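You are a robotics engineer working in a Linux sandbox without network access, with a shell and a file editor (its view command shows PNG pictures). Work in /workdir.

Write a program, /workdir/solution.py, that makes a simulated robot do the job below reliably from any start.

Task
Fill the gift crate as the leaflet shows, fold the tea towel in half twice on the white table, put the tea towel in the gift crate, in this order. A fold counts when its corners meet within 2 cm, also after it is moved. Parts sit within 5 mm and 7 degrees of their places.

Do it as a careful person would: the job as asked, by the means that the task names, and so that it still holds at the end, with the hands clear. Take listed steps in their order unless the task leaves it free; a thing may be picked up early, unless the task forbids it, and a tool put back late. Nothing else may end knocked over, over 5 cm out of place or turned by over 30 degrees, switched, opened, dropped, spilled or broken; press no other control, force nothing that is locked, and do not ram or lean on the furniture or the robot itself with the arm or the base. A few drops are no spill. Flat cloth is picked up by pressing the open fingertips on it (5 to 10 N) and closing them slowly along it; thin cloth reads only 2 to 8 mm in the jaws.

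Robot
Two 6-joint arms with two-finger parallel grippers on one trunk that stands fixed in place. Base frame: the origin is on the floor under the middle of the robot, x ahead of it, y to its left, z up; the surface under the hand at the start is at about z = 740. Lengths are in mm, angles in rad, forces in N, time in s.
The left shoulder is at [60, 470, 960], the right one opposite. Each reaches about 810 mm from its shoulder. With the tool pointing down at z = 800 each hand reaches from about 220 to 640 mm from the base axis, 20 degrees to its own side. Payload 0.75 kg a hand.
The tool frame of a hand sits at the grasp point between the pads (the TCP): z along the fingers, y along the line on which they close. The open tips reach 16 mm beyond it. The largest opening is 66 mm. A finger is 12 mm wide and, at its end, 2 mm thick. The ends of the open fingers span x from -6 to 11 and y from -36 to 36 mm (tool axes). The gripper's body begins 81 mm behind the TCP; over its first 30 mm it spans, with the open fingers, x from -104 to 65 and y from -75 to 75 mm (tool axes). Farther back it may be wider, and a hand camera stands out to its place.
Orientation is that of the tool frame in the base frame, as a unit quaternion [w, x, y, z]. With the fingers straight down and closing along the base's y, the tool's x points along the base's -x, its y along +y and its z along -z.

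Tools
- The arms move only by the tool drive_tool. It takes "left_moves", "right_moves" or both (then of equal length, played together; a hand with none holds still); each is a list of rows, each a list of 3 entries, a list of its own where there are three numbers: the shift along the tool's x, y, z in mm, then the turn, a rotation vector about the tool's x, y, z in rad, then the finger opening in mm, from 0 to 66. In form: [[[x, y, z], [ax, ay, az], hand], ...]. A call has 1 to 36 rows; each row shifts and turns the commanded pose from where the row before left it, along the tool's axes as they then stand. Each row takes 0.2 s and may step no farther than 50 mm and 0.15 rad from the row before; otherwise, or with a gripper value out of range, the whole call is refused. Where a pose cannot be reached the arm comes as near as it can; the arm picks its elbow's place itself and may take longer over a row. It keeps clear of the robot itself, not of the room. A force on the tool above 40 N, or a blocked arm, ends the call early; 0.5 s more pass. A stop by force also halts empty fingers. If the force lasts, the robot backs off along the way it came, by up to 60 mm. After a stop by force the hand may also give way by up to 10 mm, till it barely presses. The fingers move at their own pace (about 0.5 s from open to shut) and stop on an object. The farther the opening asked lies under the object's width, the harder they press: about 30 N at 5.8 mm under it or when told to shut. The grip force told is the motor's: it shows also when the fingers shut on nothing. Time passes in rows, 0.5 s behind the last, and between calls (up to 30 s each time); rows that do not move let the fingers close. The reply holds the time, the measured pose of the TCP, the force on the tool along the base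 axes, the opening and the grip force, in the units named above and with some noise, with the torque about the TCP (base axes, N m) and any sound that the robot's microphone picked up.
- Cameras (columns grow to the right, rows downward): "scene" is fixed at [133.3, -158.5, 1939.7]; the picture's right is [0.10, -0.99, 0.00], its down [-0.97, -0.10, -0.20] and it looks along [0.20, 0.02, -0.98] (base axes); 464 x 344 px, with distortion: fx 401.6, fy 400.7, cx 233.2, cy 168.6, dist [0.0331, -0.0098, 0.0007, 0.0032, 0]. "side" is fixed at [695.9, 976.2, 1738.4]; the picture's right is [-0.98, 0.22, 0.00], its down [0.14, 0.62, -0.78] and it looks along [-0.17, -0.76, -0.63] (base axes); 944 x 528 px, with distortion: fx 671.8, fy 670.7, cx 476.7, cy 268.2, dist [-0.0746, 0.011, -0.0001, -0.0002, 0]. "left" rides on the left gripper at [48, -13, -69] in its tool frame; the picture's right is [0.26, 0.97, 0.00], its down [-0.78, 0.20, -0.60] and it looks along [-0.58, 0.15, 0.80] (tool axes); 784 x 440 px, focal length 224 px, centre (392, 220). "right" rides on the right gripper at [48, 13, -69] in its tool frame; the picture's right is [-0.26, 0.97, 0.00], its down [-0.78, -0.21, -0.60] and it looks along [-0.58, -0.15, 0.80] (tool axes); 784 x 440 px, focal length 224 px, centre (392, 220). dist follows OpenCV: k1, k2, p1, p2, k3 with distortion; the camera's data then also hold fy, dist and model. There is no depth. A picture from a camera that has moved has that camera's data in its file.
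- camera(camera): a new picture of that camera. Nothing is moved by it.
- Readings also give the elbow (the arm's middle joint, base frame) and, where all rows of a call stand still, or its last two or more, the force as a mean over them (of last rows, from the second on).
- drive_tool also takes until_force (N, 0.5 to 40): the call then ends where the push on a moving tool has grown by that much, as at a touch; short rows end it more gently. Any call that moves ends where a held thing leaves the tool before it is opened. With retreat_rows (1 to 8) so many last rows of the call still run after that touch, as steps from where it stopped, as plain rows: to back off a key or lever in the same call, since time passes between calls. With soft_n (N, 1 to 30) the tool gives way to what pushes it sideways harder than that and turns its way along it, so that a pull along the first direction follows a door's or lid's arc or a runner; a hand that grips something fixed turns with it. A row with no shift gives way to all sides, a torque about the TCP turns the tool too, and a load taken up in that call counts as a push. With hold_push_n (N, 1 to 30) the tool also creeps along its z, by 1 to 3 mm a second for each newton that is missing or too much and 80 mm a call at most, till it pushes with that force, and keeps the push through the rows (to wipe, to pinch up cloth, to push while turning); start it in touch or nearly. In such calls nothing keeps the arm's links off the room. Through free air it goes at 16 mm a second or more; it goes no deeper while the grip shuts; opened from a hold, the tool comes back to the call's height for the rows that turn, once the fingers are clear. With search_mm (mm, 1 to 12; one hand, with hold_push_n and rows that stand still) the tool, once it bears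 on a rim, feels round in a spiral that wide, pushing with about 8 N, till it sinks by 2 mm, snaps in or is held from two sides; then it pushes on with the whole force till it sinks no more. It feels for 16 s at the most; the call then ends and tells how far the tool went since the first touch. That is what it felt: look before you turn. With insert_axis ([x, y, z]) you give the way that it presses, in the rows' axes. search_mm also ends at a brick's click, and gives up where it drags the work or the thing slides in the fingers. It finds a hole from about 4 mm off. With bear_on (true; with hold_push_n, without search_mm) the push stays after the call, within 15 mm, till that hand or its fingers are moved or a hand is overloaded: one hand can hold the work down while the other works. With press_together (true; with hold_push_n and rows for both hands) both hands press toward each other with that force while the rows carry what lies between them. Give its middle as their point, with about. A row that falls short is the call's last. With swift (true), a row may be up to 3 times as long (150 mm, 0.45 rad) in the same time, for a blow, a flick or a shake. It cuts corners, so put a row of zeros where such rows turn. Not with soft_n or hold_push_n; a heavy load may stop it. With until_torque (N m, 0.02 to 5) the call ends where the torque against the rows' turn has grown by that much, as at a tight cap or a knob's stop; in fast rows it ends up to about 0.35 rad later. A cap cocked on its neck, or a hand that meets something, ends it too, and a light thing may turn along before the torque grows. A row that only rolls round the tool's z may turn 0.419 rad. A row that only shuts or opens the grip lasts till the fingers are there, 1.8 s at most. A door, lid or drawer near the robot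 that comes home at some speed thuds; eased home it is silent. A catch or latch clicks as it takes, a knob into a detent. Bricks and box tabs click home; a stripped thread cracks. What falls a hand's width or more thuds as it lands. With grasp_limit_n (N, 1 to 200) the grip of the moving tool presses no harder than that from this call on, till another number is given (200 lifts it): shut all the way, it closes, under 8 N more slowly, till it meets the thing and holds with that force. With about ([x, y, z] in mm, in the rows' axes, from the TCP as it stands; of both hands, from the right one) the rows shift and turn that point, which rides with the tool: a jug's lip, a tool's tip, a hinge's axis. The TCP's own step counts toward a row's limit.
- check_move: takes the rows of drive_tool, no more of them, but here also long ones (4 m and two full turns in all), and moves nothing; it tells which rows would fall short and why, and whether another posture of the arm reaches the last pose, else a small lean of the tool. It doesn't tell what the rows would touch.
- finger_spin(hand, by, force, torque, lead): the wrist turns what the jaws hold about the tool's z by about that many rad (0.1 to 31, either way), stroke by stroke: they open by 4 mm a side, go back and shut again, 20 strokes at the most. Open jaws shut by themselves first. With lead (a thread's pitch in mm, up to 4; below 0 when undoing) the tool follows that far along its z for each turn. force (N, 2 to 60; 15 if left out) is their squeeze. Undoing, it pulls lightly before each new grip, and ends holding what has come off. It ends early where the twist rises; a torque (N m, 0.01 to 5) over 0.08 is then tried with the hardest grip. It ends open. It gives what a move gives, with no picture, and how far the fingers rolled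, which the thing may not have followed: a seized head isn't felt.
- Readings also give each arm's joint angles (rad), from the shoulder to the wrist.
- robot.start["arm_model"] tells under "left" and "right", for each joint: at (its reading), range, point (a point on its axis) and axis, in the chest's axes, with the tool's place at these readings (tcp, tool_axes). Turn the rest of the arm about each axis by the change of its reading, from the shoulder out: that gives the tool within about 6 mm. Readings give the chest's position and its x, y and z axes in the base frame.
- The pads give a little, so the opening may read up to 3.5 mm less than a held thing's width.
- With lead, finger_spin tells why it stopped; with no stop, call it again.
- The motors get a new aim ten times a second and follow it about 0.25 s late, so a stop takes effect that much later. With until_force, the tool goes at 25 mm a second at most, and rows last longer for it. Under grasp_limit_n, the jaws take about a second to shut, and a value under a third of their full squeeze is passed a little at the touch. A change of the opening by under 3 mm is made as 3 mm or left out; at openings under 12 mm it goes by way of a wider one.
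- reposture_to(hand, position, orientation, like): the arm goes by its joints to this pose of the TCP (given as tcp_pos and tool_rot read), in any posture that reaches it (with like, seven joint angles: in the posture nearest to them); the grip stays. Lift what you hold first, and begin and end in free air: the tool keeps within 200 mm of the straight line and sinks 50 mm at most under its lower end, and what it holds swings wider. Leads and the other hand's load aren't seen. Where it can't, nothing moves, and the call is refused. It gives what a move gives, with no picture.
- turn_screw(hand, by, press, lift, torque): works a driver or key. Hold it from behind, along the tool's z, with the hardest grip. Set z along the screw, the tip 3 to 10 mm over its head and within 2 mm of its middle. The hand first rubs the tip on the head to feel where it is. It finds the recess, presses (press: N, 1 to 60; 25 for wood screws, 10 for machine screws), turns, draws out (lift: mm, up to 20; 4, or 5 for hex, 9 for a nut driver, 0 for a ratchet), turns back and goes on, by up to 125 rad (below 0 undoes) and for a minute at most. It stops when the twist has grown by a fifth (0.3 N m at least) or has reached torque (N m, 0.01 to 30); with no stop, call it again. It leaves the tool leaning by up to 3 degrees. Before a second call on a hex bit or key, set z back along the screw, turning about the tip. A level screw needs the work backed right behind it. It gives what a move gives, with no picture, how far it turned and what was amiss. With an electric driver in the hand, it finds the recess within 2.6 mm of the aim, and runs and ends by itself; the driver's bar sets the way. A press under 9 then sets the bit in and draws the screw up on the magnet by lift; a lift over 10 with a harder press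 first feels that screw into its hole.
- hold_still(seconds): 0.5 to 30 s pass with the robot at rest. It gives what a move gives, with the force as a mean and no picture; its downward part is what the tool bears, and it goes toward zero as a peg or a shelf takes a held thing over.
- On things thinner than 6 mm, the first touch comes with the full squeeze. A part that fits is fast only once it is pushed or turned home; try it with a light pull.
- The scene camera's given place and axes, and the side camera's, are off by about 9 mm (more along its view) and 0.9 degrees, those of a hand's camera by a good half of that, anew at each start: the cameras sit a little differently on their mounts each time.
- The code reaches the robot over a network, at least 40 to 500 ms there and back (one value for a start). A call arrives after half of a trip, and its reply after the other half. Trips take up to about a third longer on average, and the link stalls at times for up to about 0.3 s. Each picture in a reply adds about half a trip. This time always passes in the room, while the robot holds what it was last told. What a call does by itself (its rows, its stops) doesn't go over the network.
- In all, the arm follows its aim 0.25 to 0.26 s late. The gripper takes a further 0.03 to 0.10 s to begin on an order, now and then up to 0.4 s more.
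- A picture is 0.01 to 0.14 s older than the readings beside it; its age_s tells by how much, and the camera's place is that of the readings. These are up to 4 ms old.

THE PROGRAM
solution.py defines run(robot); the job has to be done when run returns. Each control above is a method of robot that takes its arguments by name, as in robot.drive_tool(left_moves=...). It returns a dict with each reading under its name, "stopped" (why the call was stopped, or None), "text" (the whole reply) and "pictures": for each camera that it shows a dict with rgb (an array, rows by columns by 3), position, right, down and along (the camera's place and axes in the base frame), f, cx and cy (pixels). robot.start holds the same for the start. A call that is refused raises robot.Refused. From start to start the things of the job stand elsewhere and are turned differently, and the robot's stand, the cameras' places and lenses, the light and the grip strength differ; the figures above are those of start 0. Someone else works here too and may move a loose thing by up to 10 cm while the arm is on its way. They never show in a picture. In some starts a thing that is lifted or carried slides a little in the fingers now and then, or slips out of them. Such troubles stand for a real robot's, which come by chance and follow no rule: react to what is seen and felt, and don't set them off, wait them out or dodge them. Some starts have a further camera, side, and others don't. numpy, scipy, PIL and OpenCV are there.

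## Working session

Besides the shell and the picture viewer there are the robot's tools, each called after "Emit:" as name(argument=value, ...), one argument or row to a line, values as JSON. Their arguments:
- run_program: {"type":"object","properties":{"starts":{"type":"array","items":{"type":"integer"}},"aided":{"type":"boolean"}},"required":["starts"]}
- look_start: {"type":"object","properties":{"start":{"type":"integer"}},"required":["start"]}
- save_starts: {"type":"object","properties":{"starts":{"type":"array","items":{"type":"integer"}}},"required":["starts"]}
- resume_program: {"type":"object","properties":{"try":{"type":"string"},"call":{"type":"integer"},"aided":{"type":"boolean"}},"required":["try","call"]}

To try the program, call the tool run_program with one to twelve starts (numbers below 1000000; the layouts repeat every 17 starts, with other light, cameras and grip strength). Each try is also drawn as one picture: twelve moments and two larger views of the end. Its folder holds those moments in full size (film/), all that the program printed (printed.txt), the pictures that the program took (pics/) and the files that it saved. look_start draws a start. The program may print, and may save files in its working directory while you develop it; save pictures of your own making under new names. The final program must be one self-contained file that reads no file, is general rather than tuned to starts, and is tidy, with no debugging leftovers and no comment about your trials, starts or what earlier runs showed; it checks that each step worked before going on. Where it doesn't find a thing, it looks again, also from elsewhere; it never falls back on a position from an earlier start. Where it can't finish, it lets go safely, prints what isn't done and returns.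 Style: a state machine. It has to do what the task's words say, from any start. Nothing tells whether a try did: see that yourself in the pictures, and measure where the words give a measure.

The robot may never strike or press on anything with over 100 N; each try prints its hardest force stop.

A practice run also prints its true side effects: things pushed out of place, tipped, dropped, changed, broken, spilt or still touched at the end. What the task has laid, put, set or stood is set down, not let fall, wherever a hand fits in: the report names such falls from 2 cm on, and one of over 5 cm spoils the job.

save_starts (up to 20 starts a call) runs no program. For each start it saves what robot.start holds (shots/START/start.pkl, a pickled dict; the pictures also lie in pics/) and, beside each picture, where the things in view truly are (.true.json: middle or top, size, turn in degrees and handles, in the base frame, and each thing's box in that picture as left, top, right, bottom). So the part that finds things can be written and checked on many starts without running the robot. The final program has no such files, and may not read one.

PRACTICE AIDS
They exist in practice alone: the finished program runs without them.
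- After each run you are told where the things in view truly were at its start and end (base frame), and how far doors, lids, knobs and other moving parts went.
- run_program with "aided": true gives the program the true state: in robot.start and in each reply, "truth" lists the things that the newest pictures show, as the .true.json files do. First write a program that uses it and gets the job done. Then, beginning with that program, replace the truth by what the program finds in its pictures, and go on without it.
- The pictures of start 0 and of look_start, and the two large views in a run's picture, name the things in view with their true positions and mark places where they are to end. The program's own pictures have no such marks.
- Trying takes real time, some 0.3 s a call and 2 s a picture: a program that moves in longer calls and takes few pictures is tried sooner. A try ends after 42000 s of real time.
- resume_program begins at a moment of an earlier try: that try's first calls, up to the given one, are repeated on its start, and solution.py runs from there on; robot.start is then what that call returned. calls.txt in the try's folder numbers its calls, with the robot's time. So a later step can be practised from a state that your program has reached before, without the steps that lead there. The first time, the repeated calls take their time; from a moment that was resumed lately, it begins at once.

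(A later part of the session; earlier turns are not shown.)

```bash
cd /workdir; cat src/c_arm.py src/d_rig.py
```

```text
# --------------------------------------------------------------------------
# The arms: kinematics, shape, and the error between reading and true pose
# --------------------------------------------------------------------------

OPEN = 66.0
TIP = vec(3, 0, 16)  # middle of the fingertips in the tool frame
FLANGE = np.array([[0.0, 0, 1], [0, 1, 0], [-1, 0, 0]])

# One finger in the tool frame, y counted from its pad: straight edges and convex parts.
FINGER_EDGES = [((-2.1, 0.33, 14.7), (-23.6, 6.3, -44.7)), ((7.0, 0.1, 17.95), (-0.2, 0.0, 17.7)),
                ((14.9, 14.75, -12.0), (8.9, 2.35, 17.2)), ((8.0, 2.2, -21.9), (11.3, 4.2, -39.6)),
                ((11.5, 5.9, -50.95), (2.0, 6.2, -50.75))]
FINGER_PARTS = [
    [(8, 0, 18), (-1, 0, 18), (9, 2, 17), (-1, 2, 17), (15, 15, -12), (-12, 15, -12),
     (19, 4, -37), (20, 24, -37), (-26, 7, -50), (-26, 25, -50)],
    [(x, y, z) for x, z in ((20, -36), (28, -44), (30, -50), (19, -80), (-26, -50), (-26, -80)) for y in (5, 27)]]
# The rest of the hand: rail, housing, camera and wrist.
PALM_PARTS = [box((-32, -75, -111), (24, 75, -81)),
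              [(x, y, z) for x, z in ((-104, -97), (-114, -119), (-68, -138), (-32, -134), (-32, -108))
               for y in (-25, 25)],
              box((24, -22, -92), (65, 22, -68)), box((-38, -38, -220), (38, 38, -111))]

# Joint zeros, place and tilt of the arm's foot, and the camera's seat: how far each may be off.
ARM_SPREAD = np.r_[vec(0.8, 0.7, 0.7, 2.5, 1.8, 2.5) * DEG, 7, 7, 7, vec(0.15, 0.15) * DEG,
                   3.5, 3.5, 3.5, vec(0.35, 0.35, 0.35) * DEG]
# How far each joint trails its command, and what a stretched arm adds to that.
FRICTION = vec(2.4, 4.0, 6.6, 3.0, 4.0, 1.8) / 1000
STRETCH_FRICTION = vec(0, 9.7, 0, 0, 0, 0) / 1000
STRETCH_SAG = vec(0, 17, 11, 0, 0, 0) / 1000


class Arm:
    def __init__(self, side, start):
        model = start["arm_model"][side]
        self.side = side
        self.outward = 1 if side == "left" else -1
        self.signs = vec(-self.outward, 1, 1, -self.outward, 1, -self.outward)
        points = np.array(model["point"])
        self.shoulder = points[1] + start["chest position"]
        self.upper, self.fore = norm(points[3] - points[1]), norm(points[5] - points[3])
        self.length = norm(model["tcp"] - points[5])
        self.limits = np.delete(np.array(model["range"]), 2, 0)
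        at = np.delete(model["at"], 2) * self.signs
        elbow = points[3] - points[1]
        self.crook = math.atan2(elbow @ toward(at[0]), elbow[2]) - at[1]
        self.error = np.zeros(len(ARM_SPREAD))
        self.read(start)
        self.seat = inv(self.reading) @ camera_pose(start["pictures"][side])
        self.opening = min(self.width, OPEN)
        self.rest()

    def rest(self):
        """Take it that the arm is told to stay where it is."""
        self.command, self.aim = self.reading, self.solve(self.reading)
        self.trim, self.play = np.zeros(6), np.zeros(6)

    def read(self, reply):
        w, x, y, z = reply[self.side + "_tool_rot"]
        self.reading = pose(reply[self.side + "_tcp_pos"], Rotation.from_quat([x, y, z, w]).as_matrix())
        self.joints = np.delete(reply[self.side + "_joint angles"], 2) * self.signs
        self.force = np.array(reply[self.side + "_force"])
        self.width, self.grasp = reply[self.side + "_width"], reply[self.side + "_grasp_force"]

    def links(self, q):
        """Elbow, wrist and tool pose for joint angles."""
        R = rot(q[0] * UP)
        elbow = self.shoulder + R @ rot((q[1] + self.crook) * EY)[:, 2] * self.upper
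        R = R @ rot((q[1] + q[2] - math.pi / 2) * EY)
        wrist = elbow + R[:, 0] * self.fore
        R = R @ rot(q[3] * EX) @ rot(q[4] * EY)
        return elbow, wrist, pose(wrist + R[:, 0] * self.length, R @ rot(q[5] * EX) @ FLANGE)

    def solve(self, T):
        """Joint angles for a tool pose as it is read, or for the nearest one in reach."""
        w = T[:3, 3] - T[:3, 2] * self.length - self.shoulder
        d, rise = min(max(norm(w), 100), self.upper + self.fore - 1), math.asin(w[2] / norm(w))
        lift = rise + math.acos((self.upper ** 2 + d * d - self.fore ** 2) / (2 * self.upper * d))
        pitch = math.acos((self.fore ** 2 + d * d - self.upper ** 2) / (2 * self.fore * d)) - rise
        M = (rot(heading(w) * UP) @ rot(pitch * EY)).T @ T[:3, :3] @ FLANGE.T
        return vec(heading(w), math.pi / 2 - lift - self.crook, pitch + lift + self.crook,
                   math.atan2(M[1, 0], -M[2, 0]), math.acos(min(1, M[0, 0])), math.atan2(M[0, 1], M[0, 2]))

    def foot(self, error):
        return pose(self.shoulder) @ twist(np.r_[error[6:11], 0]) @ pose(-self.shoulder)

    def deviation(self, q, error):
        """The motion that takes the pose read at these joint angles to the true one."""
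        return self.foot(error) @ self.links(q + error[:6])[2] @ inv(self.links(q)[2])

    def joints_for(self, T):
        """The joint readings with which the tool is truly at T."""
        return self.solve(inv(self.foot(self.error)) @ T) - self.error[:6]

    def pose_at(self, q):
        return self.foot(self.error) @ self.links(q + self.error[:6])[2]

    def strain(self, T):
        """How awkward it is to hold the tool at T; infinite where it is out of easy reach."""
        spare = self.upper + self.fore - norm(T[:3, 3] - T[:3, 2] * self.length - self.shoulder - self.error[6:9])
        if not 8 < spare < 470:
            return math.inf
        q = self.joints_for(T)
        if q[4] < 0.22 or (q < self.limits[:, 0] + 0.04).any() or (q > self.limits[:, 1] - 0.04).any():
            return math.inf
        return 3 * ramp(spare, 90, 8) ** 2 + 2 * ramp(q[4], 0.7, 0.22) ** 2 + (q[3] / 2) ** 2 + (q[5] / 3) ** 4

    def between(self, A, B, step, eased=False):
        """Poses after A up to B, about `step` mm apart, with the joints turning evenly and no hump on the way."""
        q0, q1 = self.joints_for(A), self.joints_for(B)

        def at(s):
            T = self.pose_at(q0 + (q1 - q0) * s)
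            return shifted(T, (A[2, 3] + (B[2, 3] - A[2, 3]) * s - T[2, 3]) * UP)
        track = [at(s) for s in np.linspace(0, 1, 7)]
        effort = 6 * max(max(norm(g[:3]), 300 * norm(g[3:])) for g in map(gap, track, track[1:]))
        pace = np.ones(math.ceil(effort / step + 0.01))
        pace = np.r_[0.4, pace, 0.4] if eased else pace
        return [at(s) for s in pace.cumsum() / pace.sum()]

    @property
    def pose(self):
        return self.deviation(self.joints, self.error) @ self.reading

    @property
    def goal(self):
        """The true pose that the arm was last sent to."""
        return self.pose_at(self.aim)

    @property
    def camera(self):
        return nudged(self.seat, self.error[11:])

    def parts(self):
        """Convex parts of the whole arm as it stands."""
        elbow, wrist, _ = self.links(self.joints)
        cube, T = box((-36,) * 3, (36,) * 3), self.pose
        return ([apply(T, part) for part in fingers(FINGER_PARTS, self.width) + PALM_PARTS]
                + [np.vstack([elbow + cube, end + cube]) for end in (wrist, self.shoulder)])


def fingers(shapes, width):
    """Shapes of one finger, placed for both fingers at an opening."""
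    return [(np.array(shape) + EY * width / 2) * (1, side, 1) for side in (-1, 1) for shape in shapes]


@functools.lru_cache(None)
def hand(opening):
    return Solid(*fingers(FINGER_PARTS, opening), *PALM_PARTS)


class Path:
    """Rows for one arm, given as true poses. Each joint is led by as much as its friction holds it back."""

    def __init__(self, arm):
        self.arm, self.rows = arm, []
        self.end, self.opening = arm.goal, arm.opening
        self.trim, self.play, self.wanted = arm.trim, arm.play, arm.aim + arm.trim

    def add(self, T):
        arm = self.arm
        aim = arm.joints_for(T)
        self.play = np.clip(self.play + (aim + self.trim - self.wanted) / 0.0008, -1, 1)
        self.end, self.wanted = T, aim + self.trim
        stretch = norm((T[:3, 3] - 100 * T[:3, 2] - arm.shoulder)[:2]) / 500
        lead = self.play * (FRICTION + stretch * STRETCH_FRICTION) - stretch * STRETCH_SAG
        self.rows.append((arm.links(self.wanted + lead)[2], self.opening, aim, self.trim, self.play))
        return self

    def correct(self, gain=1.0, height=True):
        """Make up for what the arm stands off its goal; with height false, only sideways."""
        arm = self.arm
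        goal = arm.goal if height else pose(at_height(arm.goal[:3, 3], arm.pose[2, 3]), arm.goal[:3, :3])
        self.trim = np.clip(self.trim + gain * (arm.joints_for(goal) - arm.joints_for(arm.pose)), -0.05, 0.05)
        return self

    def open(self, opening):
        """Set the opening for the rows that follow."""
        self.opening = float(np.clip(opening, 0, OPEN))
        return self

    def wait(self, rows):
        for _ in range(rows):
            self.add(self.end)
        return self

    def line(self, T, step=40.0, rows=None):
        """Straight to T, at most `step` mm a row. A correction fades on the way."""
        first, way = self.end, gap(self.end, T)
        rows = rows or math.ceil(max(norm(way[:3]) / step, norm(way[3:]) / min(0.13, step / 150), 1))
        for i in range(rows):
            self.trim = self.trim * (1 - 0.8 * ramp(norm(way[:3]), 70, 130)) ** (1 / rows)
            self.add(nudged(first, way * (i + 1) / rows))
        return self

    def glide(self, T, point, rows):
        """To T with a point of the tool going straight, and the joints turning about evenly."""
        q0, q1, begin, end = *map(self.arm.joints_for, (self.end, T)), apply(self.end, point), apply(T, point)
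        for s in np.arange(1, rows + 1) / rows:
            turned = self.arm.pose_at(q0 + (q1 - q0) * s)
            self.trim = self.trim * (1 - 0.8 * ramp(norm(end - begin), 70, 130)) ** (1 / rows)
            self.add(shifted(turned, begin + (end - begin) * s - apply(turned, point)))
        return self

    def by(self, d, step=40.0):
        return self.line(shifted(self.end, d), step)

    def swing(self, T, step=100.0):
        """To T with all joints turning evenly."""
        track, trim = self.arm.between(self.end, T, step, eased=True), self.trim
        for i, place in enumerate(track, 1):
            self.trim = trim * (1 - i / len(track))
            self.add(place)
        return self


# --------------------------------------------------------------------------
# Calibration while working: every sighting of a standing thing ties the cameras together
# --------------------------------------------------------------------------

SCENE_SPREAD = np.r_[6, 6, 10, vec(0.6, 0.6, 0.6) * DEG]
SIGHTING_NOISE = np.r_[0.6, 0.6, 0.6, vec(0.15, 0.15, 0.15) * DEG]


class Unknown:
    def __init__(self, size):
        self.error = np.zeros(size)


class Landmark(Unknown):
    """A thing that stands level and still."""

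    def __init__(self, place, yaw):
        super().__init__(3)
        self.first, self.turn = level(place, yaw), pose()

    def placed(self, error):
        return nudged(self.first, vec(error[0], error[1], 0, 0, 0, error[2]))

    @property
    def pose(self):
        return self.placed(self.error) @ self.turn


class Survey:
    """Least squares over the `error` of all that is registered."""

    def __init__(self):
        self.slots, self.spread, self.facts = {}, np.zeros(0), []

    def register(self, owner, spread):
        self.slots[owner] = np.arange(len(spread)) + len(self.spread)
        self.spread = np.r_[self.spread, spread]
        return owner

    def landmark(self, T, z=TABLE):
        return self.register(Landmark(at_height(T[:3, 3], z), heading(T[:3, 0])), (60, 60, 0.3))

    def add(self, owners, residual):
        """Add a fact: residual(*errors of the owners) should be zero, with unit variance."""
        self.facts.append({"owners": owners, "residual": residual, "at": None})
        for _ in range(3):
            self.solve()

    def linearise(self, fact, index, x):
        cuts = np.cumsum([len(owner.error) for owner in fact["owners"]])[:-1]
        values = [fact["residual"](*np.split(y * self.spread[index], cuts))
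                  for y in np.vstack([x, x + 1e-3 * np.eye(len(x))])]
        fact.update(at=x, value=values[0], slope=(np.array(values[1:]) - values[0]).T / 1e-3)

    def solve(self):
        x = np.concatenate([owner.error for owner in self.slots]) / self.spread
        normal, pull = np.eye(len(x)), -x
        for fact in self.facts:
            index = np.concatenate([self.slots[owner] for owner in fact["owners"]])
            fresh = fact["at"] is None
            if fresh or abs(x[index] - fact["at"]).max() > 0.4:
                self.linearise(fact, index, x[index])
            miss = fact["value"] + fact["slope"] @ (x[index] - fact["at"])
            weight = 0.1 if fresh else 1 / (1 + miss @ miss / 25)
            normal[np.ix_(index, index)] += weight * fact["slope"].T @ fact["slope"]
            pull[index] -= weight * fact["slope"].T @ miss
        x = (x + np.linalg.solve(normal, pull)) * self.spread
        for owner, index in self.slots.items():
            owner.error = x[index]


def whitener(info, vague, noise):
    """The matrix that scales a miss to unit variance; the rows of `noise` are further errors of a fit."""
    covariance = np.linalg.inv(info + np.diag(vague ** -2.0)) + noise.T @ noise
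    return np.linalg.inv(np.linalg.cholesky(covariance))


# --------------------------------------------------------------------------
# The robot: moving and looking in true coordinates
# --------------------------------------------------------------------------

class Trouble(Exception):
    """A step did not work."""


class Rig:
    def __init__(self, robot):
        self.robot = robot
        self.survey, self.tints = Survey(), collections.defaultdict(list)
        self.left, self.right = self.arms = [Arm(side, robot.start) for side in ("left", "right")]
        self.scene = self.survey.register(Unknown(6), SCENE_SPREAD)
        for arm in self.arms:
            self.survey.register(arm, ARM_SPREAD)
            self.anchor(arm)
            self.seat_camera(self.view(arm, robot.start["pictures"][arm.side]), 1.0)

    def anchor(self, arm):
        """The fingertips lie within some millimetres of where they are read."""
        q, tip = arm.joints, arm.reading[:3, 3]
        self.survey.add([arm], lambda error: (apply(arm.deviation(q, error), tip) - tip) / 5)

    def seat_camera(self, view, scale=0.3):
        """Learn from the fingers in a picture how the hand's camera sits."""
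        arm = view.arm
        seat = arm.camera
        outline = np.concatenate([pieces(a, b, 5) for a, b in FINGER_EDGES])
        one, other = fingers([outline], arm.width)
        edges = np.concatenate([one, other[:, ::-1]])
        fit = EdgeFit(View(view.picture, seat), lambda x: apply(seat @ inv(nudged(seat, x)), edges),
                      LIGHTER, ARM_SPREAD[11:] * scale, contrast=0.1)
        if fit.share > 0.5:
            found = nudged(seat, fit.x)
            scaled = whitener(3 * fit.info, 10 * ARM_SPREAD[11:], np.diag(0.03 * ARM_SPREAD[11:]))
            self.survey.add([arm], lambda error: scaled @ gap(found, nudged(arm.seat, error[11:])))

    def view(self, arm, picture, alone=False):
        view = View(picture, tints=self.tints[arm])
        told = view.T
        view.arm, view.picture = arm, picture
        if arm is None:
            view.owner, view.placed = self.scene, lambda error: nudged(told, error)
        else:
            q, reading = arm.joints, told @ inv(arm.seat)
            view.owner = arm
            view.placed = lambda error: arm.deviation(q, error) @ reading @ nudged(arm.seat, error[11:])
            arm.reading = reading
        view.T = view.placed(view.owner.error)
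        for other in [arm] if alone else self.arms:
            view.hidden |= view.cover(other.parts()[:4 if other is arm else None], 1 if arm is None else 2)
        return view

    def look(self, arm=None, alone=False):
        """A new picture from an arm's camera, or from the scene camera; `alone` if the other arm hides nothing."""
        name = "scene" if arm is None else arm.side
        return self.view(arm, self.robot.camera(camera=name)["pictures"][name], alone)

    def sighted(self, view, mark, fit):
        """Tell the survey that a rigid fit in this view shows the landmark."""
        blur = np.r_[(fit.pose[:3, 3] - view.eye) * 0.8 / fit.size, 0, 0, 0]
        scaled = whitener(fit.info, np.r_[50, 50, 50, 0.3, 0.3, 0.3], np.vstack([np.diag(SIGHTING_NOISE), blur]))
        quarters = round(heading((inv(mark.first) @ fit.pose)[:3, 0]) / (math.pi / 2))
        before, after = inv(fit.pivot) @ view.T, level((0, 0, 0), quarters * math.pi / 2) @ inv(fit.pose) @ fit.pivot
        placed = view.placed

        def residual(camera_error, mark_error):
            return scaled @ gap(np.eye(4), before @ inv(placed(camera_error)) @ mark.placed(mark_error) @ after)
        self.survey.add([view.owner, mark], residual)
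        corrected = view.placed(view.owner.error)
        fit.pose, view.T = corrected @ inv(view.T) @ fit.pose, corrected

    def run(self, *paths, **options):
        """Play paths together. Returns None, or why they were stopped; the paths then keep the rows that are left."""
        paths = [path for path in paths if path.rows]
        total = max((len(path.rows) for path in paths), default=0)
        for first in range(0, total, 36):
            moves, swift = {}, False
            for path in paths:
                arm, rows = path.arm, []
                for i in range(first, min(first + 36, total)):
                    before = arm.command
                    arm.command, arm.opening, arm.aim, arm.trim, arm.play = path.rows[min(i, len(path.rows) - 1)]
                    step = inv(before) @ arm.command
                    shift, turn = step[:3, 3], rotvec(step[:3, :3])
                    swift |= norm(shift) > 49.9 or norm(turn) > 0.149
                    rows.append([np.round(shift, 4).tolist(), np.round(turn, 6).tolist(), arm.opening])
                moves[arm.side + "_moves"] = rows
            reply = self.robot.drive_tool(**moves, **options, **({"swift": True} if swift else {}))
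            for arm in self.arms:
                arm.read(reply)
            if reply["stopped"]:
                dbg('STOP', reply["stopped"])  # DEV
                row = re.search(r"row (\d+)", reply["stopped"])
                for path in paths:
                    path.arm.rest()
                    path.rows = path.rows[first + (int(row[1]) - 1 if row else 36):] or path.rows[-1:]
                return reply["stopped"]
            if "out of reach" in reply["text"]:
                dbg('STOP', re.search(".*out of reach.*", reply["text"])[0])  # DEV
                for path in paths:
                    path.arm.rest()
                    with contextlib.suppress(self.robot.Refused):
                        self.align(path.arm)
                if any(norm(gap(path.end, path.arm.pose)[:3]) > 20 for path in paths):
                    return "it is out of reach"
        return None

    def align(self, arm):
        """Send the arm to where it is by an absolute pose, so that its commanded pose is known."""
        x, y, z, w = Rotation.from_matrix(arm.reading[:3, :3]).as_quat()
        like = np.insert(arm.joints * arm.signs, 2, 0)
        reply = self.robot.reposture_to(hand=arm.side, position=arm.reading[:3, 3].tolist(),
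                                        orientation=[w, x, y, z], like=like.tolist())
        arm.rest()
        arm.read(reply)

    def settle(self, *arms, within=1.5, tries=2):
        """Make up for sag and friction until the arms stand at their goals."""
        for _ in range(tries):
            dbg('   off', *[g6(gap(arm.goal, arm.pose)) for arm in arms])  # DEV
            astray = [arm for arm in arms if norm(gap(arm.pose, arm.goal) * (1, 1, 0.5, 50, 50, 100)) > within]
            if not astray:
                return
            self.move(*(Path(arm).correct().wait(1) for arm in astray))

    def move(self, *paths, **options):
        stopped = self.run(*paths, **options)
        if stopped:
            raise Trouble(stopped)
```

```bash
cd /workdir; cat src/e_models.py src/f_plan.py
```

```text
# --------------------------------------------------------------------------
# The rigid things of the job: their shapes, and finding them in a picture
# --------------------------------------------------------------------------

DRIFT = np.r_[0.7, 0.7, 0.7, vec(0.2, 0.2, 0.2) * DEG]  # how far two views of a still thing may disagree


class Belief:
    """A pose, with the spread of its error in the frame `pivot`."""

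    def __init__(self, T, shift, turn, pivot=None):
        self.pose, self.pivot = T, pose(T[:3, 3]) if pivot is None else pivot
        self.root = np.diag(np.r_[np.ones(3) * shift, np.ones(3) * turn])


class Model(Solid):
    """A thing that is known by its outline. Its frame lies in the middle of its foot.

    `tones` tells for each part how it stands out from what is behind it (None: not at all).
    """

    def __init__(self, colour, parts, tones, members=None):
        super().__init__(*parts)
        self.colour, self.tones, self.members = colour, tones, members or [self]
        self.shown = [i for i, tone in enumerate(tones) if tone is not None]

    def outline(self, view, T):
        """Edges that should show with the thing at T, and their tones."""
        edges, tones = [], []
        length = max(3.5, 7 * norm(T[:3, 3] - view.eye) / view.focal[0])
        for i in self.shown:
            rim = np.concatenate([pieces(a, b, length) for a, b in self.silhouette(i, apply(inv(T), view.eye))])
            rest = view.cover([apply(T, self.parts[j]) for j in self.shown if j != i])
            edges.append(rim[sample(rest, view.project(apply(T, rim.mean(1)))) == 0])
            tones += [self.tones[i]] * len(edges[-1])
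        return np.concatenate(edges), np.reshape(tones, (-1, 3))

    def fit(self, view, guess, shift, turn, pivot=None):
        return self.refit(view, Belief(guess, shift, turn, pivot))

    def refit(self, view, belief, crate=None):
        """Fit the pose in all six ways. The result can serve as the belief for a further view.

        At the `crate`, its walls hide some edges, and what lies behind the others may be light or dark.
        """
        edges, tones = self.outline(view, belief.pose)
        if crate is not None:
            seen = ~behind_boxes(apply(inv(crate), view.eye), apply(inv(crate) @ belief.pose, edges.mean(1)), CRATE.boxes)
            edges, tones = edges[seen], tones[seen] if self.colour in LID_TONES else ANY
        pivot, root = belief.pivot, belief.root
        inside = inv(pivot) @ belief.pose
        fit = EdgeFit(view, lambda u: apply(pivot @ twist(root @ u) @ inside, edges), tones, np.ones(6))
        fit.root = np.linalg.cholesky(root @ np.linalg.inv(np.eye(6) + fit.info / 6) @ root.T + np.diag(DRIFT ** 2))
        fit.x, fit.info = root @ fit.x, np.linalg.inv(root).T @ fit.info @ np.linalg.inv(root)
        fit.pose, fit.pivot, fit.size = pivot @ twist(fit.x) @ inside, pivot, (self.high - self.low).max()
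        fit.model = self
        fit.merit = fit.score * min(1, 0.3 + self.filled(view, fit.pose)) if fit.share else 0.0
        return fit

    def filled(self, view, T):
        """How much of the thing's place in the picture has its colour."""
        if self.colour is None:
            return 1.0
        inside = view.cover([apply(T, self.parts[i]) for i in self.shown]) > view.hidden
        return float(view.likeness(self.colour, inside).sum() / (inside.sum() + 3))


def sweep(view, image, probes, low, high, yaws, count, cell=4.0):
    """Level poses in an area at which the image is higher at each probe's first point than at its second."""
    border = math.ceil(np.hypot(probes[..., 0], probes[..., 1]).max() / cell) + 1
    layers = {z: view.read(image, floor_plan(vec(*low) - border * cell, vec(*high) + border * cell, cell, TABLE + z))
              for z in np.unique(probes[..., 2])}

    def around(point):
        i, j = np.round(point[:2] / cell).astype(int)
        return layers[point[2]][border + i:i - border, border + j:j - border]
    scores = np.array([sum(np.fmax(np.minimum(around(a) - around(b), 1), 0)
                           for a, b in np.dstack([apply(level((0, 0, 0), yaw), probes)[..., :2], probes[..., 2]]))
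                       for yaw in yaws])
    peaks = np.argwhere((scores == ndimage.maximum_filter(scores, 9)) & (scores > 0.2 * len(probes)))
    found = []
    for k, i, j in peaks[np.argsort(-scores[tuple(peaks.T)])][:300]:
        T = level((low[0] + i * cell, low[1] + j * cell, TABLE), yaws[k])
        if len(found) < count and all(norm(gap(T, other) * (1, 1, 1, 60, 60, 60)) > 20 for other in found):
            found.append(T)
    return found


def rectangle(lo, hi, z):
    """The four sides of a level rectangle, anticlockwise."""
    c = [(lo[0], lo[1], z), (hi[0], lo[1], z), (hi[0], hi[1], z), (lo[0], hi[1], z)]
    return list(zip(c, c[1:] + c[:1]))


class Crate(Model):
    """The crate's y axis points toward the bays of the jars."""

    OUTER, INNER, RIM, FLOOR, SLOT, SOCKET_TOP = 133.0, 125.0, 40.0, 6.0, 68.0, 34.0
    SOCKETS = {"spoon": (-108, 86.5), "dipper": (-108, 115.5)}
    BAYS = {"red": (-67.75, 99), "purple": (-13.25, 99), "yellow": (41.25, 99), "green": (96.2, 99)}

    def __init__(self):
        o, i = self.OUTER, self.INNER
        self.edges, self.edge_tones = np.zeros((0, 2, 3)), np.zeros((0, 3))
        self.lines(rectangle((-o, -o), (o, o), self.RIM), 22, ANY)
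        self.lines(rectangle((-o, -o), (o, o), 1), 44, ANY)
        self.lines(rectangle((-i, -i), (i, i), self.RIM), 21, DARKER)
        self.walls = len(self.edges)
        self.boxes = [((-o, -o, 0), (o, -i, self.RIM)), ((-o, i, 0), (o, o, self.RIM)),
                      ((-o, -o, 0), (-i, o, self.RIM)), ((i, -o, 0), (o, o, self.RIM))]
        for x in -95 + 54.5 * np.arange(4):
            self.boxes.append(((x - 1.6, 75, 0), (x + 1.6, i, 28)))
            self.lines(rectangle(*self.boxes[-1], 28)[1::2], 17, LIGHTER)
        for x, y in itertools.product((-i, i - 7), (self.SLOT - 8.5, self.SLOT + 3.5)):
            self.boxes.append(((x, y, 0), (x + 7, y + 5, 38)))
            self.lines(rectangle(*self.boxes[-1], 38), 10, LIGHTER)
        for place in self.SOCKETS.values():
            self.lines(arc(at_height(place, self.SOCKET_TOP), 9, 10), 9, LIGHTER)
            self.lines(arc(at_height(place, self.SOCKET_TOP - 1), 4.1, 6), 9, DARKER)
        super().__init__("wood", [box(*corners) for corners in self.boxes], [ANY] * 4)

    def lines(self, lines, length, tone):
        edges = np.concatenate([pieces(a, b, length) for a, b in lines])
        self.edges = np.concatenate([self.edges, edges])
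        self.edge_tones = np.vstack([self.edge_tones, np.tile(tone, (len(edges), 1))])

    def outline(self, view, T):
        seen = ~behind_boxes(apply(inv(T), view.eye), self.edges.mean(1), self.boxes)
        return self.edges[seen], self.edge_tones[seen]


BROWNER = 0.6 * DARKER + 0.6 * WARMER
LID_TONES = {"red": vec(0.9, -0.9, -0.2), "purple": vec(-0.2, -0.9, 0.9),
             "yellow": vec(0.3, 0.7, -1.0), "green": vec(-1.2, 1.2, -0.2)}
SHAFT = cylinder(3.5, 0, 75, 12)

CRATE = Crate()
JARS = {colour: Model(colour, [cylinder(21.5, 44, 57, 32), cylinder(22.5, 0, 44)], [tone, None])
        for colour, tone in LID_TONES.items()}
DIVIDER = Model("wood", [box((-124, -3, 0), (124, 3, 42))], [BROWNER])
BLOCK = Model("wood", [box((-45, -22, 0), (45, 22, 18))], [BROWNER])
SPOON = Model(None, [SHAFT, ellipsoid((10.2, 2, 16.2), 88)], [DARKER, ANY])
DIPPER = Model("wood", [SHAFT, cylinder(9.5, 75, 97)], [ANY] * 2)
HOLDER = Model("wood", [box((-45, -18, 0), (45, 18, 12))] + [cylinder(9, 12, 40) + x * EX for x in (-28, 28)],
               [WARMER] * 3)


def printed(*corners):
    """A patch on the leaflet, its corners given to the right of its middle and up from its foot."""
    return [up * unit((0.51, 0, 1)) + vec(depth, -right, 0) for right, up in corners for depth in (0, 0.5)]


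# The leaflet with its stand, and the lower row of its pictures, which no shelf hides.
LEAFLET = Model("wood", [[(x, y, z) for x, z in ((-2, 0), (134, 268), (195, 0)) for y in (-212, 212)],
                         printed((83, 14), (185, 14), (185, 118), (83, 118)),
                         printed((-62, 28), (38, 12), (62, 95), (-38, 108)),
                         printed((-183, 22), (-103, 8), (-88, 70), (-163, 82))], [None] + [BROWNER] * 3)


def joined(*members):
    """One model of several, each given with its pose."""
    return Model("wood", [apply(T, part) for model, T in members for part in model.parts],
                 [tone for model, _ in members for tone in model.tones], [model for model, _ in members])


IN_BLOCK, IN_HOLDER = pose(6 * UP), {"spoon": pose((-28, 0, 12)), "dipper": pose((28, 0, 12))}
DIVIDER_IN_BLOCK = joined((BLOCK, pose()), (DIVIDER, IN_BLOCK))
FULL_HOLDER = joined((HOLDER, pose()), (SPOON, IN_HOLDER["spoon"]), (DIPPER, IN_HOLDER["dipper"]))
DIPPER_IN_HOLDER = joined((HOLDER, pose()), (DIPPER, IN_HOLDER["dipper"]))


def best_fit(view, model, guesses, shift, turn, least=0.5):
    """The best of the fits from some guesses, or None if none shows enough of the thing."""
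    best = None
    for guess in guesses:
        fit = model.fit(view, guess, shift, turn)
        worth = fit.merit * min(1, 2 * fit.used.mean())
        if worth > least:
            best, least = fit, worth
    return best


def brownness(view):
    return (view.shades @ vec(2.2, -0.5, -3.2)) * (1 - view.likeness("red"))


def find_crate(view, low, high):
    side = [[(t, 129, Crate.RIM), (t, 119, Crate.RIM)] for t in np.linspace(-110, 110, 9)]
    probes = np.concatenate([apply(level((0, 0, 0), k * math.pi / 2), side) for k in range(4)]).round()
    guesses = sweep(view, 7 * view.shades.mean(-1), probes, low, high, np.arange(0, 90, 2) * DEG, 6, 3.0)
    return best_fit(view, CRATE, guesses, 6, 0.03, 0.36)


def find_jar(jar, view, low, high):
    probes = np.array([[r * toward(a) + 54 * UP for r in (inner, 33)]
                       for a in np.arange(12) * math.pi / 6 for inner in (7, 16)])
    guesses = sweep(view, view.likeness(jar.colour), probes, low, high, [0], 6)
    return best_fit(view, jar, guesses, (5, 5, 3), 0.02)


def find_divider(view, low, high):
    probes = np.array([[(x, 0, 32), (x, y, 32)] for x in (-115, -95, -75, -55, 55, 75, 95, 115) for y in (-26, 26)]
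                      + [[(x, y, 18), (x, 3 * y, 18)] for x in (-30, 0, 30) for y in (-14, 14)], float)
    guesses = sweep(view, brownness(view), probes, low, high, np.arange(-90, 90, 3) * DEG, 8)
    return best_fit(view, DIVIDER_IN_BLOCK, guesses, (8, 8, 5), (0.03, 0.03, 0.05))


def find_leaflet(view, low, high):
    pairs = [((inner, up), (outer, up)) for inner, outer in ((172, 198), (96, 70), (25, 66), (-40, -74), (-160, -196))
             for up in (35, 55)] + [((right, 32), (right, 2)) for right in (-125, 10, 105, 165)]
    probes = np.array([printed(*pair)[::2] for pair in pairs]).round()
    guesses = sweep(view, brownness(view), probes, (520, low[1]), high, np.arange(-21, 22, 3) * DEG, 5)
    return best_fit(view, LEAFLET, guesses, (6, 6, 3), (0.01, 0.02, 0.03), 0.25)


def find_holder(view, low, high, model=FULL_HOLDER):
    probes = np.array([[(x, y, 10), (x, 4 * y, 10)] for x in (-36, 0, 36) for y in (-8, 8)]
                      + [[(x, 0, 10), (1.6 * x, 0, 10)] for x in (-38, 38)]
                      + [[(x, 0, z), (x + d, 0, z)] for x in (-28, 28) for z in (60, 98) for d in (-20, 20)], float)
    guesses = sweep(view, brownness(view), probes, low, high, np.arange(-90, 90, 12) * DEG, 8)
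    guesses = [T @ level((0, 0, 0), yaw) for T in guesses for yaw in (0, math.pi)]
    return best_fit(view, model, guesses, (6, 6, 4), (0.03, 0.03, 0.12))


# --------------------------------------------------------------------------
# The parts of the crate as the leaflet shows them, and the ways to hold them
# --------------------------------------------------------------------------

ROUND = [level((0, 0, 0), k * math.pi / 12) for k in range(24)]
QUARTERS, TWOFOLD = ROUND[::6], ROUND[::12]


class Grip:
    """A tool pose in a part's frame, with the fingertips `depth` beyond a point of the part."""

    def __init__(self, point, yaw, lean, width, cost=0.0, final=True, depth=6.0):
        R = downward(yaw * DEG, lean * DEG)
        self.tool = pose(point - R @ (TIP - depth * UP), R)
        self.width, self.cost, self.final = width, cost, final
        self.wide, self.ajar = min(OPEN, width + 30), width + 7

    def fits(self, width):
        return max(self.width - 4.5, 1.2) < width < self.width + 3.5


class Part:
    """`home` is its place in the crate, reached from `entry` mm above; `turns` leave it looking the same."""

    def __init__(self, name, model, home, entry, turns, grips, wobble=0.012):
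        self.name, self.model, self.entry, self.turns = name, model, entry, turns
        self.wobble = wobble  # how far it may lean in its place
        self.home = pose(at_height(home, Crate.FLOOR))
        self.grips = [grip for grip in grips if clearance(hand(grip.width + 4), grip.tool, [(model, pose())]) > 0.5]
        self.pose = None  # where it stands, if that is known
        self.last = None  # where it was before it went astray
        self.arm = self.grip = self.in_hand = None
        self.packed, self.retries = False, 0


def leaflet_parts():
    """The divider first, then the jars, then the spoon and the dipper."""
    leans = (-15, 0, 15, 25, 35, 45)
    divider = [Grip((x, 0, 31), 0, lean, 6, abs(lean - 10) / 30 - x / 6, depth=4) for lean in leans for x in (0, -30)]
    divider += [Grip((x, 0, 28), 0, lean, 6, abs(x) / 30, final=False) for x, lean in
                [*itertools.product((-55, -70, -85), (35, 45, 55)), (-100, 25), (70, -35), (85, -20), (100, 0)]]
    jar = [Grip((0, 0, z), 0, lean, 44, abs(lean - 10) / 30 + z / 20) for lean in leans[1:] + (55,) for z in (42, 50)]
    shaft = [(z, lean) for z in (47, 53) for lean in (45, 55, 65, 90)]
    spoon = [Grip((0, 0, 86), 0, lean, 4, abs(lean - 30) / 20) for lean in leans]
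    spoon += [Grip((0, 0, 88), 90, lean, 20, 5 + abs(lean - 25) / 30) for lean in leans]
    spoon += [Grip((0, 0, z), yaw, lean, 7, 1 + abs(yaw - 90) / 60) for z, lean in shaft for yaw in range(0, 180, 15)]
    dipper = [Grip((0, 0, 86), 0, lean, 19, abs(lean - 30) / 20) for lean in leans]
    dipper += [Grip((0, 0, z), 0, lean, 7, 1.0, final=False) for z, lean in shaft]
    return ([Part("divider", DIVIDER, (0, Crate.SLOT), 34, TWOFOLD, divider)]
            + [Part(colour + " jar", JARS[colour], bay, 42, ROUND, jar) for colour, bay in Crate.BAYS.items()]
            + [Part("spoon", SPOON, Crate.SOCKETS["spoon"], 28, TWOFOLD, spoon, 0.04),
               Part("dipper", DIPPER, Crate.SOCKETS["dipper"], 28, ROUND, dipper, 0.04)])


# --------------------------------------------------------------------------
# Choosing grips and ways that keep clear of everything
# --------------------------------------------------------------------------

# The table, the robot's own stand, the wall and its shelf.
ROOM = Solid(box((100, -1100, 600), (900, 600, TABLE)), box((-200, -800, 600), (160, 800, 852)),
             box((815, -1100, 600), (950, 1100, 1500)), box((470, -1100, 1380), (950, 1100, 1500)))
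STAND = Solid(box((-200, -800, 600), (165, 800, 865)))
MEETINGS = [vec(400, 0, 880), vec(360, -50, 880), vec(360, 50, 880)]


def backed(T, distance):
    return shifted(T, -distance * T[:3, 2])


def cheapest(options):
    """The option whose first entry, its cost, is least."""
    return min(options, key=lambda option: option[0], default=(math.inf, None))


def access(arm, part, T, grip, opening, obstacles):
    """The cost of the easiest way to reach a part at T with a grip, and the part's pose turned to suit it."""
    options = []
    for turned in (T @ turn for turn in part.turns):
        tool = turned @ grip.tool
        cost = arm.strain(tool)
        if cost < math.inf:
            cost += (arm.strain(shifted(tool, (part.entry + 20) * UP)) + arm.strain(backed(tool, 50))) / 3
            options.append((cost + grip.cost, turned))
    best = (math.inf, None)
    for cost, turned in sorted(options, key=lambda option: option[0]):
        if cost >= best[0]:
            break
        tool = turned @ grip.tool
        room = min(clearance(hand(width), backed(tool, distance), obstacles, 12)
                   for width, distance in ((opening, 0), (opening, 25), (OPEN, 65)))
        if room > 1:
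            best = cheapest([best, (cost + 4 * ramp(room, 12, 1) ** 2, turned)])
    return best


def accesses(arm, part, T, obstacles, placing):
    """(cost, grip, turned pose) for each grip with which the part can be picked at T, or placed there."""
    found = [(*access(arm, part, T, grip, grip.ajar if placing else grip.wide, obstacles), grip)
             for grip in part.grips if grip.final or not placing]
    return sorted(((cost, grip, turned) for cost, turned, grip in found if cost < math.inf), key=lambda o: o[0])


def meeting(part, giver, held, taker, grip):
    """The cost of passing the part from the grip `held` to `grip`, its pose for that, and the taker's turn."""
    best = (math.inf, None, None)
    places = [(giver.strain(T @ held.tool) + giver.strain(backed(T @ held.tool, 50)) / 3, T)
              for T in (pose(point) @ turn for point in MEETINGS for turn in ROUND)]
    places = [place for place in places if place[0] < 3]
    for turn in part.turns[::2 if part.turns is ROUND else 1]:
        tool = turn @ grip.tool
        room = min(clearance(hand(grip.wide), backed(tool, coming), [(hand(held.wide), backed(held.tool, leaving))])
                   for coming, leaving in ((50, 0), (0, 0), (0, 25), (0, 50)))
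        if room > 12:
            crowding = 3 * ramp(room, 30, 12) ** 2
            best = cheapest([best] + [(crowding + cost + taker.strain(T @ tool) + taker.strain(backed(T @ tool, 60)) / 3,
                                       T, turn) for cost, T in places if crowding + cost < best[0]])
    return best


def handover(part, giver, picks, taker, placings):
    """The cheapest (cost, pick, placing, meeting pose, turn) that joins a pick with a placing."""
    best = (math.inf, None)
    pairs = sorted(itertools.product(picks, placings), key=lambda pair: pair[0][0] + pair[1][0])
    for pick, placing in pairs:
        if pick[0] + placing[0] + 1.5 >= best[0]:
            break
        if norm(apply(pick[1].tool, TIP) - apply(placing[1].tool, TIP)) > 25:
            cost, T, turn = meeting(part, giver, pick[1], taker, placing[1])
            best = cheapest([best, (cost + pick[0] + placing[0], pick, placing, T, turn)])
    return best


def route(arm, T, opening, load, obstacles):
    """A path to T, lifted as far as is needed to pass the obstacles. `load` is the part in the hand."""
    shape = hand(round(max(arm.width, opening)))

    def room(tool):
        carried = [(shape, tool)] + ([] if load is None else [(load.model, tool @ load.in_hand)])
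        return np.array([min(clearance(*body, [obstacle], 22) for body in carried) for obstacle in obstacles])

    def raised(tool, z):
        inward = unit(at_height(arm.shoulder - tool[:3, 3], 0))
        lifted = [shifted(tool, (z - tool[2, 3]) * (UP + slope * inward)) for slope in (0, 0.4, 1)]
        return next((above for above in lifted if z > tool[2, 3] and arm.strain(above) < math.inf), tool)
    start = arm.goal
    enough, options = np.minimum(room(start), room(T)) - 2, []
    for lift in (0, 25, 50, 85, 130, 200):
        z = min(start[2, 3], T[2, 3]) + lift
        stops = [start, raised(start, z), raised(T, z), T]
        least = np.min([room(tool) for A, B in zip(stops, stops[1:]) for tool in arm.between(A, B, 30)], 0)
        lack = (np.maximum(enough - least, 0) * (1 + 9 * ramp(least, 12, 0))).sum()
        options.append((lack + lift / 12, stops))
        if lack < 2:
            break
    dbg('  route', arm.side, [round(o[0]) for o in options]) if len(options) > 1 else 0  # DEV
    stops, path = cheapest(options)[1], Path(arm).open(opening)
    for A, B in zip(stops, stops[1:]):
        if A is not B:
            path.swing(B, 100 if load is None else 60)
    return path


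def side_look(arm, tool, obstacles):
    """A pose from which the hand's camera sees what lies between the fingertips at `tool` from one side."""
    def cost(T):
        return arm.strain(T) + 20 * ramp(clearance(hand(OPEN), T, obstacles), 25, 5)
    poses = [backed(tool @ pose(TIP, rot(angle * EX)) @ pose(-TIP), 95) for angle in (-0.55, 0.55)]
    least, T = cheapest((cost(T), T) for T in poses)
    return T if least < 12 else None


def gaze(arm, point, distance, yaw=0.0, lean=0.25):
    """A pose from which the hand's camera sees a point past the fingers; yaw counts from the arm's own way."""
    options, way = [], heading(point - arm.shoulder)
    for more_lean, less_yaw in itertools.product((0, 0.15, -0.15, 0.3, 0.45, 0.6, 0.75), (1, 0.5, 0)):
        R = downward(way + yaw * less_yaw, lean + more_lean)
        T = pose(point - R @ (vec(48, 0, -69) + distance * unit((-0.2, 0, 1))), R)
        options.append((arm.strain(T) + 3 * abs(more_lean) + 2 * (1 - less_yaw) + 9 * ramp(T[2, 3], 880, 840), T))
    cost, T = cheapest(options)
    return T if cost < 9 or distance > 700 else gaze(arm, point, distance + 60, yaw, lean)
```

```bash
cd /workdir; cat src/g_bench.py
```

```text
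# --------------------------------------------------------------------------
# The bench: what stands where, and moving and looking among it
# --------------------------------------------------------------------------

WORK_AREA, CELL = ((190, -680), (810, 520)), 3.0
FLOOR = floor_plan(*WORK_AREA, CELL, TABLE)


def near(T, reach):
    return T[:2, 3] - reach, T[:2, 3] + reach


def at_floor(grid, points):
    """The values under points of a grid that is laid out like FLOOR."""
    return sample(grid, (np.asarray(points) - FLOOR[0, 0])[:, 1::-1] / CELL)


def standing(T, z=TABLE):
    return level(at_height(T[:3, 3], z), heading(T[:3, 0]))


def table_edges(view):
    """Where the white table ends toward the robot, and on the left."""
    light = np.nan_to_num(view.read(view.shades.min(-1), FLOOR), nan=-3)
    x, y = FLOOR[:, 0, 0], FLOOR[0, :, 1]
    along_x = np.percentile(light[:, abs(y) < 330], 70, axis=1)
    along_y = np.percentile(light[abs(x - 460) < 150], 70, axis=0)
    rise, fall = (ndimage.gaussian_filter1d(np.exp(profile), 2, order=1) for profile in (along_x, along_y))
    return x[(rise * (x < 340)).argmax()], y[(fall * (y > 250)).argmin()]


class Bench(Rig):
    def __init__(self, robot):
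        super().__init__(robot)
        self.parts = leaflet_parts()
        self.marks = {}  # model: landmark, for the things that stand still
        self.fixtures = {}  # model: pose, for the holder, the leaflet and the block
        self.heap = None  # the room that the crumpled towel takes up
        self.edges = None  # the table's near x and its left y

    @property
    def crate(self):
        return self.marks[CRATE].pose

    def other(self, arm):
        return self.left if arm is self.right else self.right

    def nearest(self, point):
        return self.left if point[1] > 0 else self.right

    def ground(self, point):
        """The height of what a thing at this point rests on."""
        return TABLE + Crate.FLOOR * (abs(apply(inv(self.crate), point)[:2]).max() < Crate.INNER)

    def forget(self, part):
        """The part, with its stand, no longer serves as a landmark."""
        self.marks = {model: mark for model, mark in self.marks.items() if part.model not in model.members}

    def load(self, arm):
        return next((part for part in self.parts if part.arm is arm), None)

    def things(self, without=None):
        """The rigid things on the table, each with its pose."""
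        found = list(self.fixtures.items())
        found += [(part.model, part.pose) for part in self.parts
                  if part.pose is not None and part is not without and not part.packed]
        if CRATE in self.marks:
            found += [(CRATE, self.crate)] + [(part.model, self.crate @ part.home) for part in self.parts if part.packed]
        return found

    def obstacles(self, without=None):
        return [(ROOM, pose())] + self.things(without)

    def surroundings(self, arm):
        """All that an arm has to pass: the obstacles, the towel, and the other arm with its load."""
        other = self.other(arm)
        found, load = self.obstacles() + [(hand(round(other.width)), other.pose)], self.load(other)
        found += [(Solid(other.parts()[-2]), pose())]
        found += [] if self.heap is None else [(self.heap, pose())]
        return found + ([] if load is None else [(load.model, other.pose @ load.in_hand)])

    def free_space(self, things):
        """For each point of FLOOR, how far it is from these things and from the table's edges."""
        free = ((FLOOR[..., 0] > self.edges[0]) & (FLOOR[..., 1] < self.edges[1])).astype(np.uint8)
        for solid, T in things:
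            cells = (apply(T, solid.points) - FLOOR[0, 0])[:, 1::-1] / CELL
            cv2.fillConvexPoly(free, cv2.convexHull(cells.round().astype(np.int32)), 0)
        return ndimage.distance_transform_edt(free) * CELL

    def way(self, arm, T, opening=None):
        return route(arm, T, arm.opening if opening is None else opening, self.load(arm), self.surroundings(arm))

    def go(self, arm, T, opening=None):
        self.move(self.way(arm, T, opening))

    def aside(self, arm):
        """The way to a place where the arm covers nothing."""
        return self.way(arm, pose((280, 690 * arm.outward, 990), downward(0.3 * arm.outward)))

    def park(self):
        self.move(*map(self.aside, self.arms))

    def make_way(self, arm, T, reach):
        if norm(arm.pose[:3, 3] - T[:3, 3]) < reach:
            self.move(self.aside(arm))

    def squeeze(self, arm, opening):
        self.move(Path(arm).open(opening).wait(1))

    def withdraw(self, arm, d, step=12.0):
        """Go straight by d, as far as that is in reach."""
        ends = [shifted(arm.goal, share * d) for share in (1, 0.6, 0.3)]
        self.move(Path(arm).line(next((T for T in ends if arm.strain(T) < math.inf), ends[-1]), step))

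    def peek(self, arm, point, distance, yaw=0.0, lean=0.25):
        self.go(arm, gaze(arm, point, distance, yaw, lean), OPEN)
        return self.look(arm)

    def mark(self, model, view, fit):
        self.marks[model] = self.survey.landmark(fit.pose)
        self.sighted(view, self.marks[model], fit)

    def recognise(self, view, model, shift=4.0, turn=0.015):
        """Look for a standing thing where it was, and learn from it. Tells whether it shows there."""
        pivot = None if view.arm is None else pose(view.arm.pose[:3, 3])
        fit = model.fit(view, self.marks[model].pose, shift, turn, pivot)
        seen = fit.merit > 0.5 and fit.used.mean() > (0.15 if model is CRATE else 0.5)
        dbg('  rec', view.arm and view.arm.side, model.colour, len(model.parts), fit.count, fit.merit, g6(fit.x)) if fit.count else 0  # DEV
        if seen:
            self.sighted(view, self.marks[model], fit)
        return seen

    def observe(self, view, first=None):
        """Learn from all the standing things in a view, beginning with one that may be far off."""
        if view.arm is not None and view.arm.width > 50:
            self.seat_camera(view)
        if first is None or self.recognise(view, first, 7.0, 0.035):
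            for model in [model for model in self.marks if model is not first]:
                self.recognise(view, model)

    def search(self, find, arm=None, last=None):
        """Look for a thing where it was last, then from above, then from all around. Gives view and fit."""
        def views():
            if arm is not None:
                yield self.peek(arm, at_height(last[:3, 3], TABLE), 330), near(last, 150)
            self.park()
            yield self.look(), WORK_AREA
            for x, y in itertools.product((620, 380), (330, 110, -110, -330, -550)):
                seeker, other = self.arms if y > 0 else self.arms[::-1]
                if not self.load(seeker):
                    self.move(self.aside(other))
                    yield self.peek(seeker, vec(x, y, TABLE), 380), near(pose((x, y, 0)), 230)
        for view, area in views():
            fit = find(view, *area)
            dbg('  search', view.arm and view.arm.side, fit and fit.merit, fit and fit.pose[:3, 3])  # DEV
            if fit is not None:
                return view, fit
        raise Trouble("it is nowhere to be seen")

    def acquire(self, arm, model, find, distance):
        """First sight of a landmark by a hand whose camera may still be off by some degrees."""
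        place = self.marks[model].pose
        for yaw, lean in ((0, 0.1), (0.5, 0.3), (-0.5, 0.3)):
            view = self.peek(arm, place[:3, 3], distance, yaw, lean)
            rough = find(view, *near(place, 90))
            guesses = [place]
            if rough is not None:
                turn = wrap(heading(rough.pose[:3, 0]) - heading(place[:3, 0]), math.pi / 2)
                guesses.append(level(rough.pose[:3, 3], heading(place[:3, 0]) + turn))
            fit = max((model.fit(view, guess, shift, 0.05, pose(pivot[:3, 3])) for guess in guesses
                       for shift, pivot in ((18, arm.pose), (10, guess))), key=lambda fit: fit.merit)
            dbg('  acquire', arm.side, rough and rough.merit, fit.count, fit.merit, g6(fit.x))  # DEV
            if fit.merit > 0.45 and fit.used.mean() > 0.4:
                return view, fit
        raise Trouble("the hand's camera does not show it")

    def locate_crate(self):
        """Find the crate and which way it faces, and calibrate the right arm on it."""
        def weigh(view, fit):
            pivot = None if view.arm is None else pose(view.arm.pose[:3, 3])
            first = fit.pose @ QUARTERS[-round(heading((inv(mark.first) @ fit.pose)[:3, 0]) / (math.pi / 2))]
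            fits = [CRATE.fit(view, first @ turn, 2, 0.008, pivot) for turn in QUARTERS]
            best = max(fits, key=lambda fit: fit.merit)
            dbg('  crate', fit.count, [round(f.merit, 2) for f in fits], g6(fit.x))  # DEV
            if best.merit > 0.5:
                self.sighted(view, mark, best)
            merits[:] += [fit.merit for fit in fits]
            mark.turn = QUARTERS[merits.argmax()]
        self.marks.pop(CRATE, None)
        view, fit = self.search(find_crate)
        mark, merits = self.survey.landmark(fit.pose), np.zeros(4)
        self.marks[CRATE] = mark
        weigh(view, fit)
        weigh(*self.acquire(self.right, CRATE, find_crate, 330))
        for distance, yaw, lean in ((280, 0.7, 0.5), (250, 1.6, 0.1), (250, -0.6, -0.1), (220, -1.5, 0.5)):
            view = self.peek(self.right, self.crate[:3, 3], distance, yaw, lean)
            self.seat_camera(view)
            weigh(view, CRATE.fit(view, self.crate, 7, 0.035, pose(self.right.pose[:3, 3])))

    def follow_crate(self):
        """See from above whether the crate has been moved."""
        self.park()
        view, before = self.masked(self.look()), self.crate
        fit = find_crate(view, *near(before, 130))
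        if fit is not None:
            turned = min((fit.pose @ turn for turn in QUARTERS), key=lambda T: norm(gap(before, T)[3:]))
            dbg('  follow', g6(gap(before, turned)))  # DEV
            if norm(gap(before, turned) * (1, 1, 0, 0, 0, 150)) > 8:
                self.mark(CRATE, view, CRATE.fit(view, standing(turned), (4, 4, 1), 0.012))

    def masked(self, view, without=None):
        """The view with all the parts hidden that are packed or held."""
        view, placed = copy.copy(view), []
        for part in self.parts:
            if part is not without and (part.packed or part.arm is not None):
                T = self.crate @ part.home if part.packed else part.arm.pose @ part.in_hand
                placed += [apply(T, piece) for piece in part.model.parts]
        view.hidden = view.hidden | view.cover(placed, 3)
        return view

    def towel_pixels(self, view):
        """The largest patches of red checks in a view, as a mask."""
        jars = view.cover([apply(T, model.points) for model, T in self.things() if model in JARS.values()], 3)
        red = (view.shades @ vec(1, -1.8, 0.8) > 0.11) & (view.shades[..., 0] > -1.9) & (view.hidden | jars == 0)
        labels, count = ndimage.label(red, np.ones((3, 3)))
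        sizes = np.r_[0, np.bincount(labels.ravel())[1:]]
        return (ndimage.binary_fill_holes((sizes > max(150, sizes.max() / 6))[labels]) > view.hidden).astype(np.uint8)

    def towel_points(self, view, area=WORK_AREA, cell=CELL, z=TABLE + 2):
        """The points of a level grid that the towel covers."""
        plan = floor_plan(*area, cell, z)
        return plan[sample(255 * self.towel_pixels(view), view.project(plan)) > 127]

    def look_at_crate(self, arm):
        """A view of the crate, in which it lies exactly where it is thought to stand. Follows it if it has slid."""
        view = self.look(arm)
        bare = self.masked(view)
        fit = CRATE.fit(bare, self.crate, (4, 4, 2), 0.012, pose(arm.pose[:3, 3]))
        dbg('  crate', arm.side, fit.count, fit.merit, g6(fit.x))  # DEV
        if fit.count >= 15 and fit.score > 0.38:
            if arm is self.right and (norm(fit.x[:2]) > 2.5 or abs(fit.x[5]) > 0.012):
                self.mark(CRATE, bare, fit)
            else:
                self.sighted(bare, self.marks[CRATE], fit)
            view.T = bare.T if arm is self.right else self.crate @ inv(fit.pose) @ bare.T
        elif fit.count >= 15 and arm is self.right:
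            raise Trouble("the crate is not where it was")
        return view

    def check_load(self, part, *views):
        """Make sure that the hand still holds the part, and measure how."""
        arm = part.arm
        if not part.grip.fits(arm.width):
            raise Trouble("it is not in the fingers")
        belief = Belief(arm.pose @ part.in_hand, (2, 0.6, 2), (0.015, 0.05, 0.015), arm.pose @ pose(TIP - 6 * UP))
        for view in views or [self.look(arm)]:
            fit = part.model.refit(self.masked(view, part), belief, self.crate if views else None)
            dbg('  load', view.arm.side, part.name, arm.width, fit.count, fit.merit, g6(fit.x), 'err', err(part, fit.pose), rel_err(self, part, fit.pose))  # DEV
            if fit.merit > 0.35:
                belief = fit
        part.in_hand = inv(arm.pose) @ belief.pose
```

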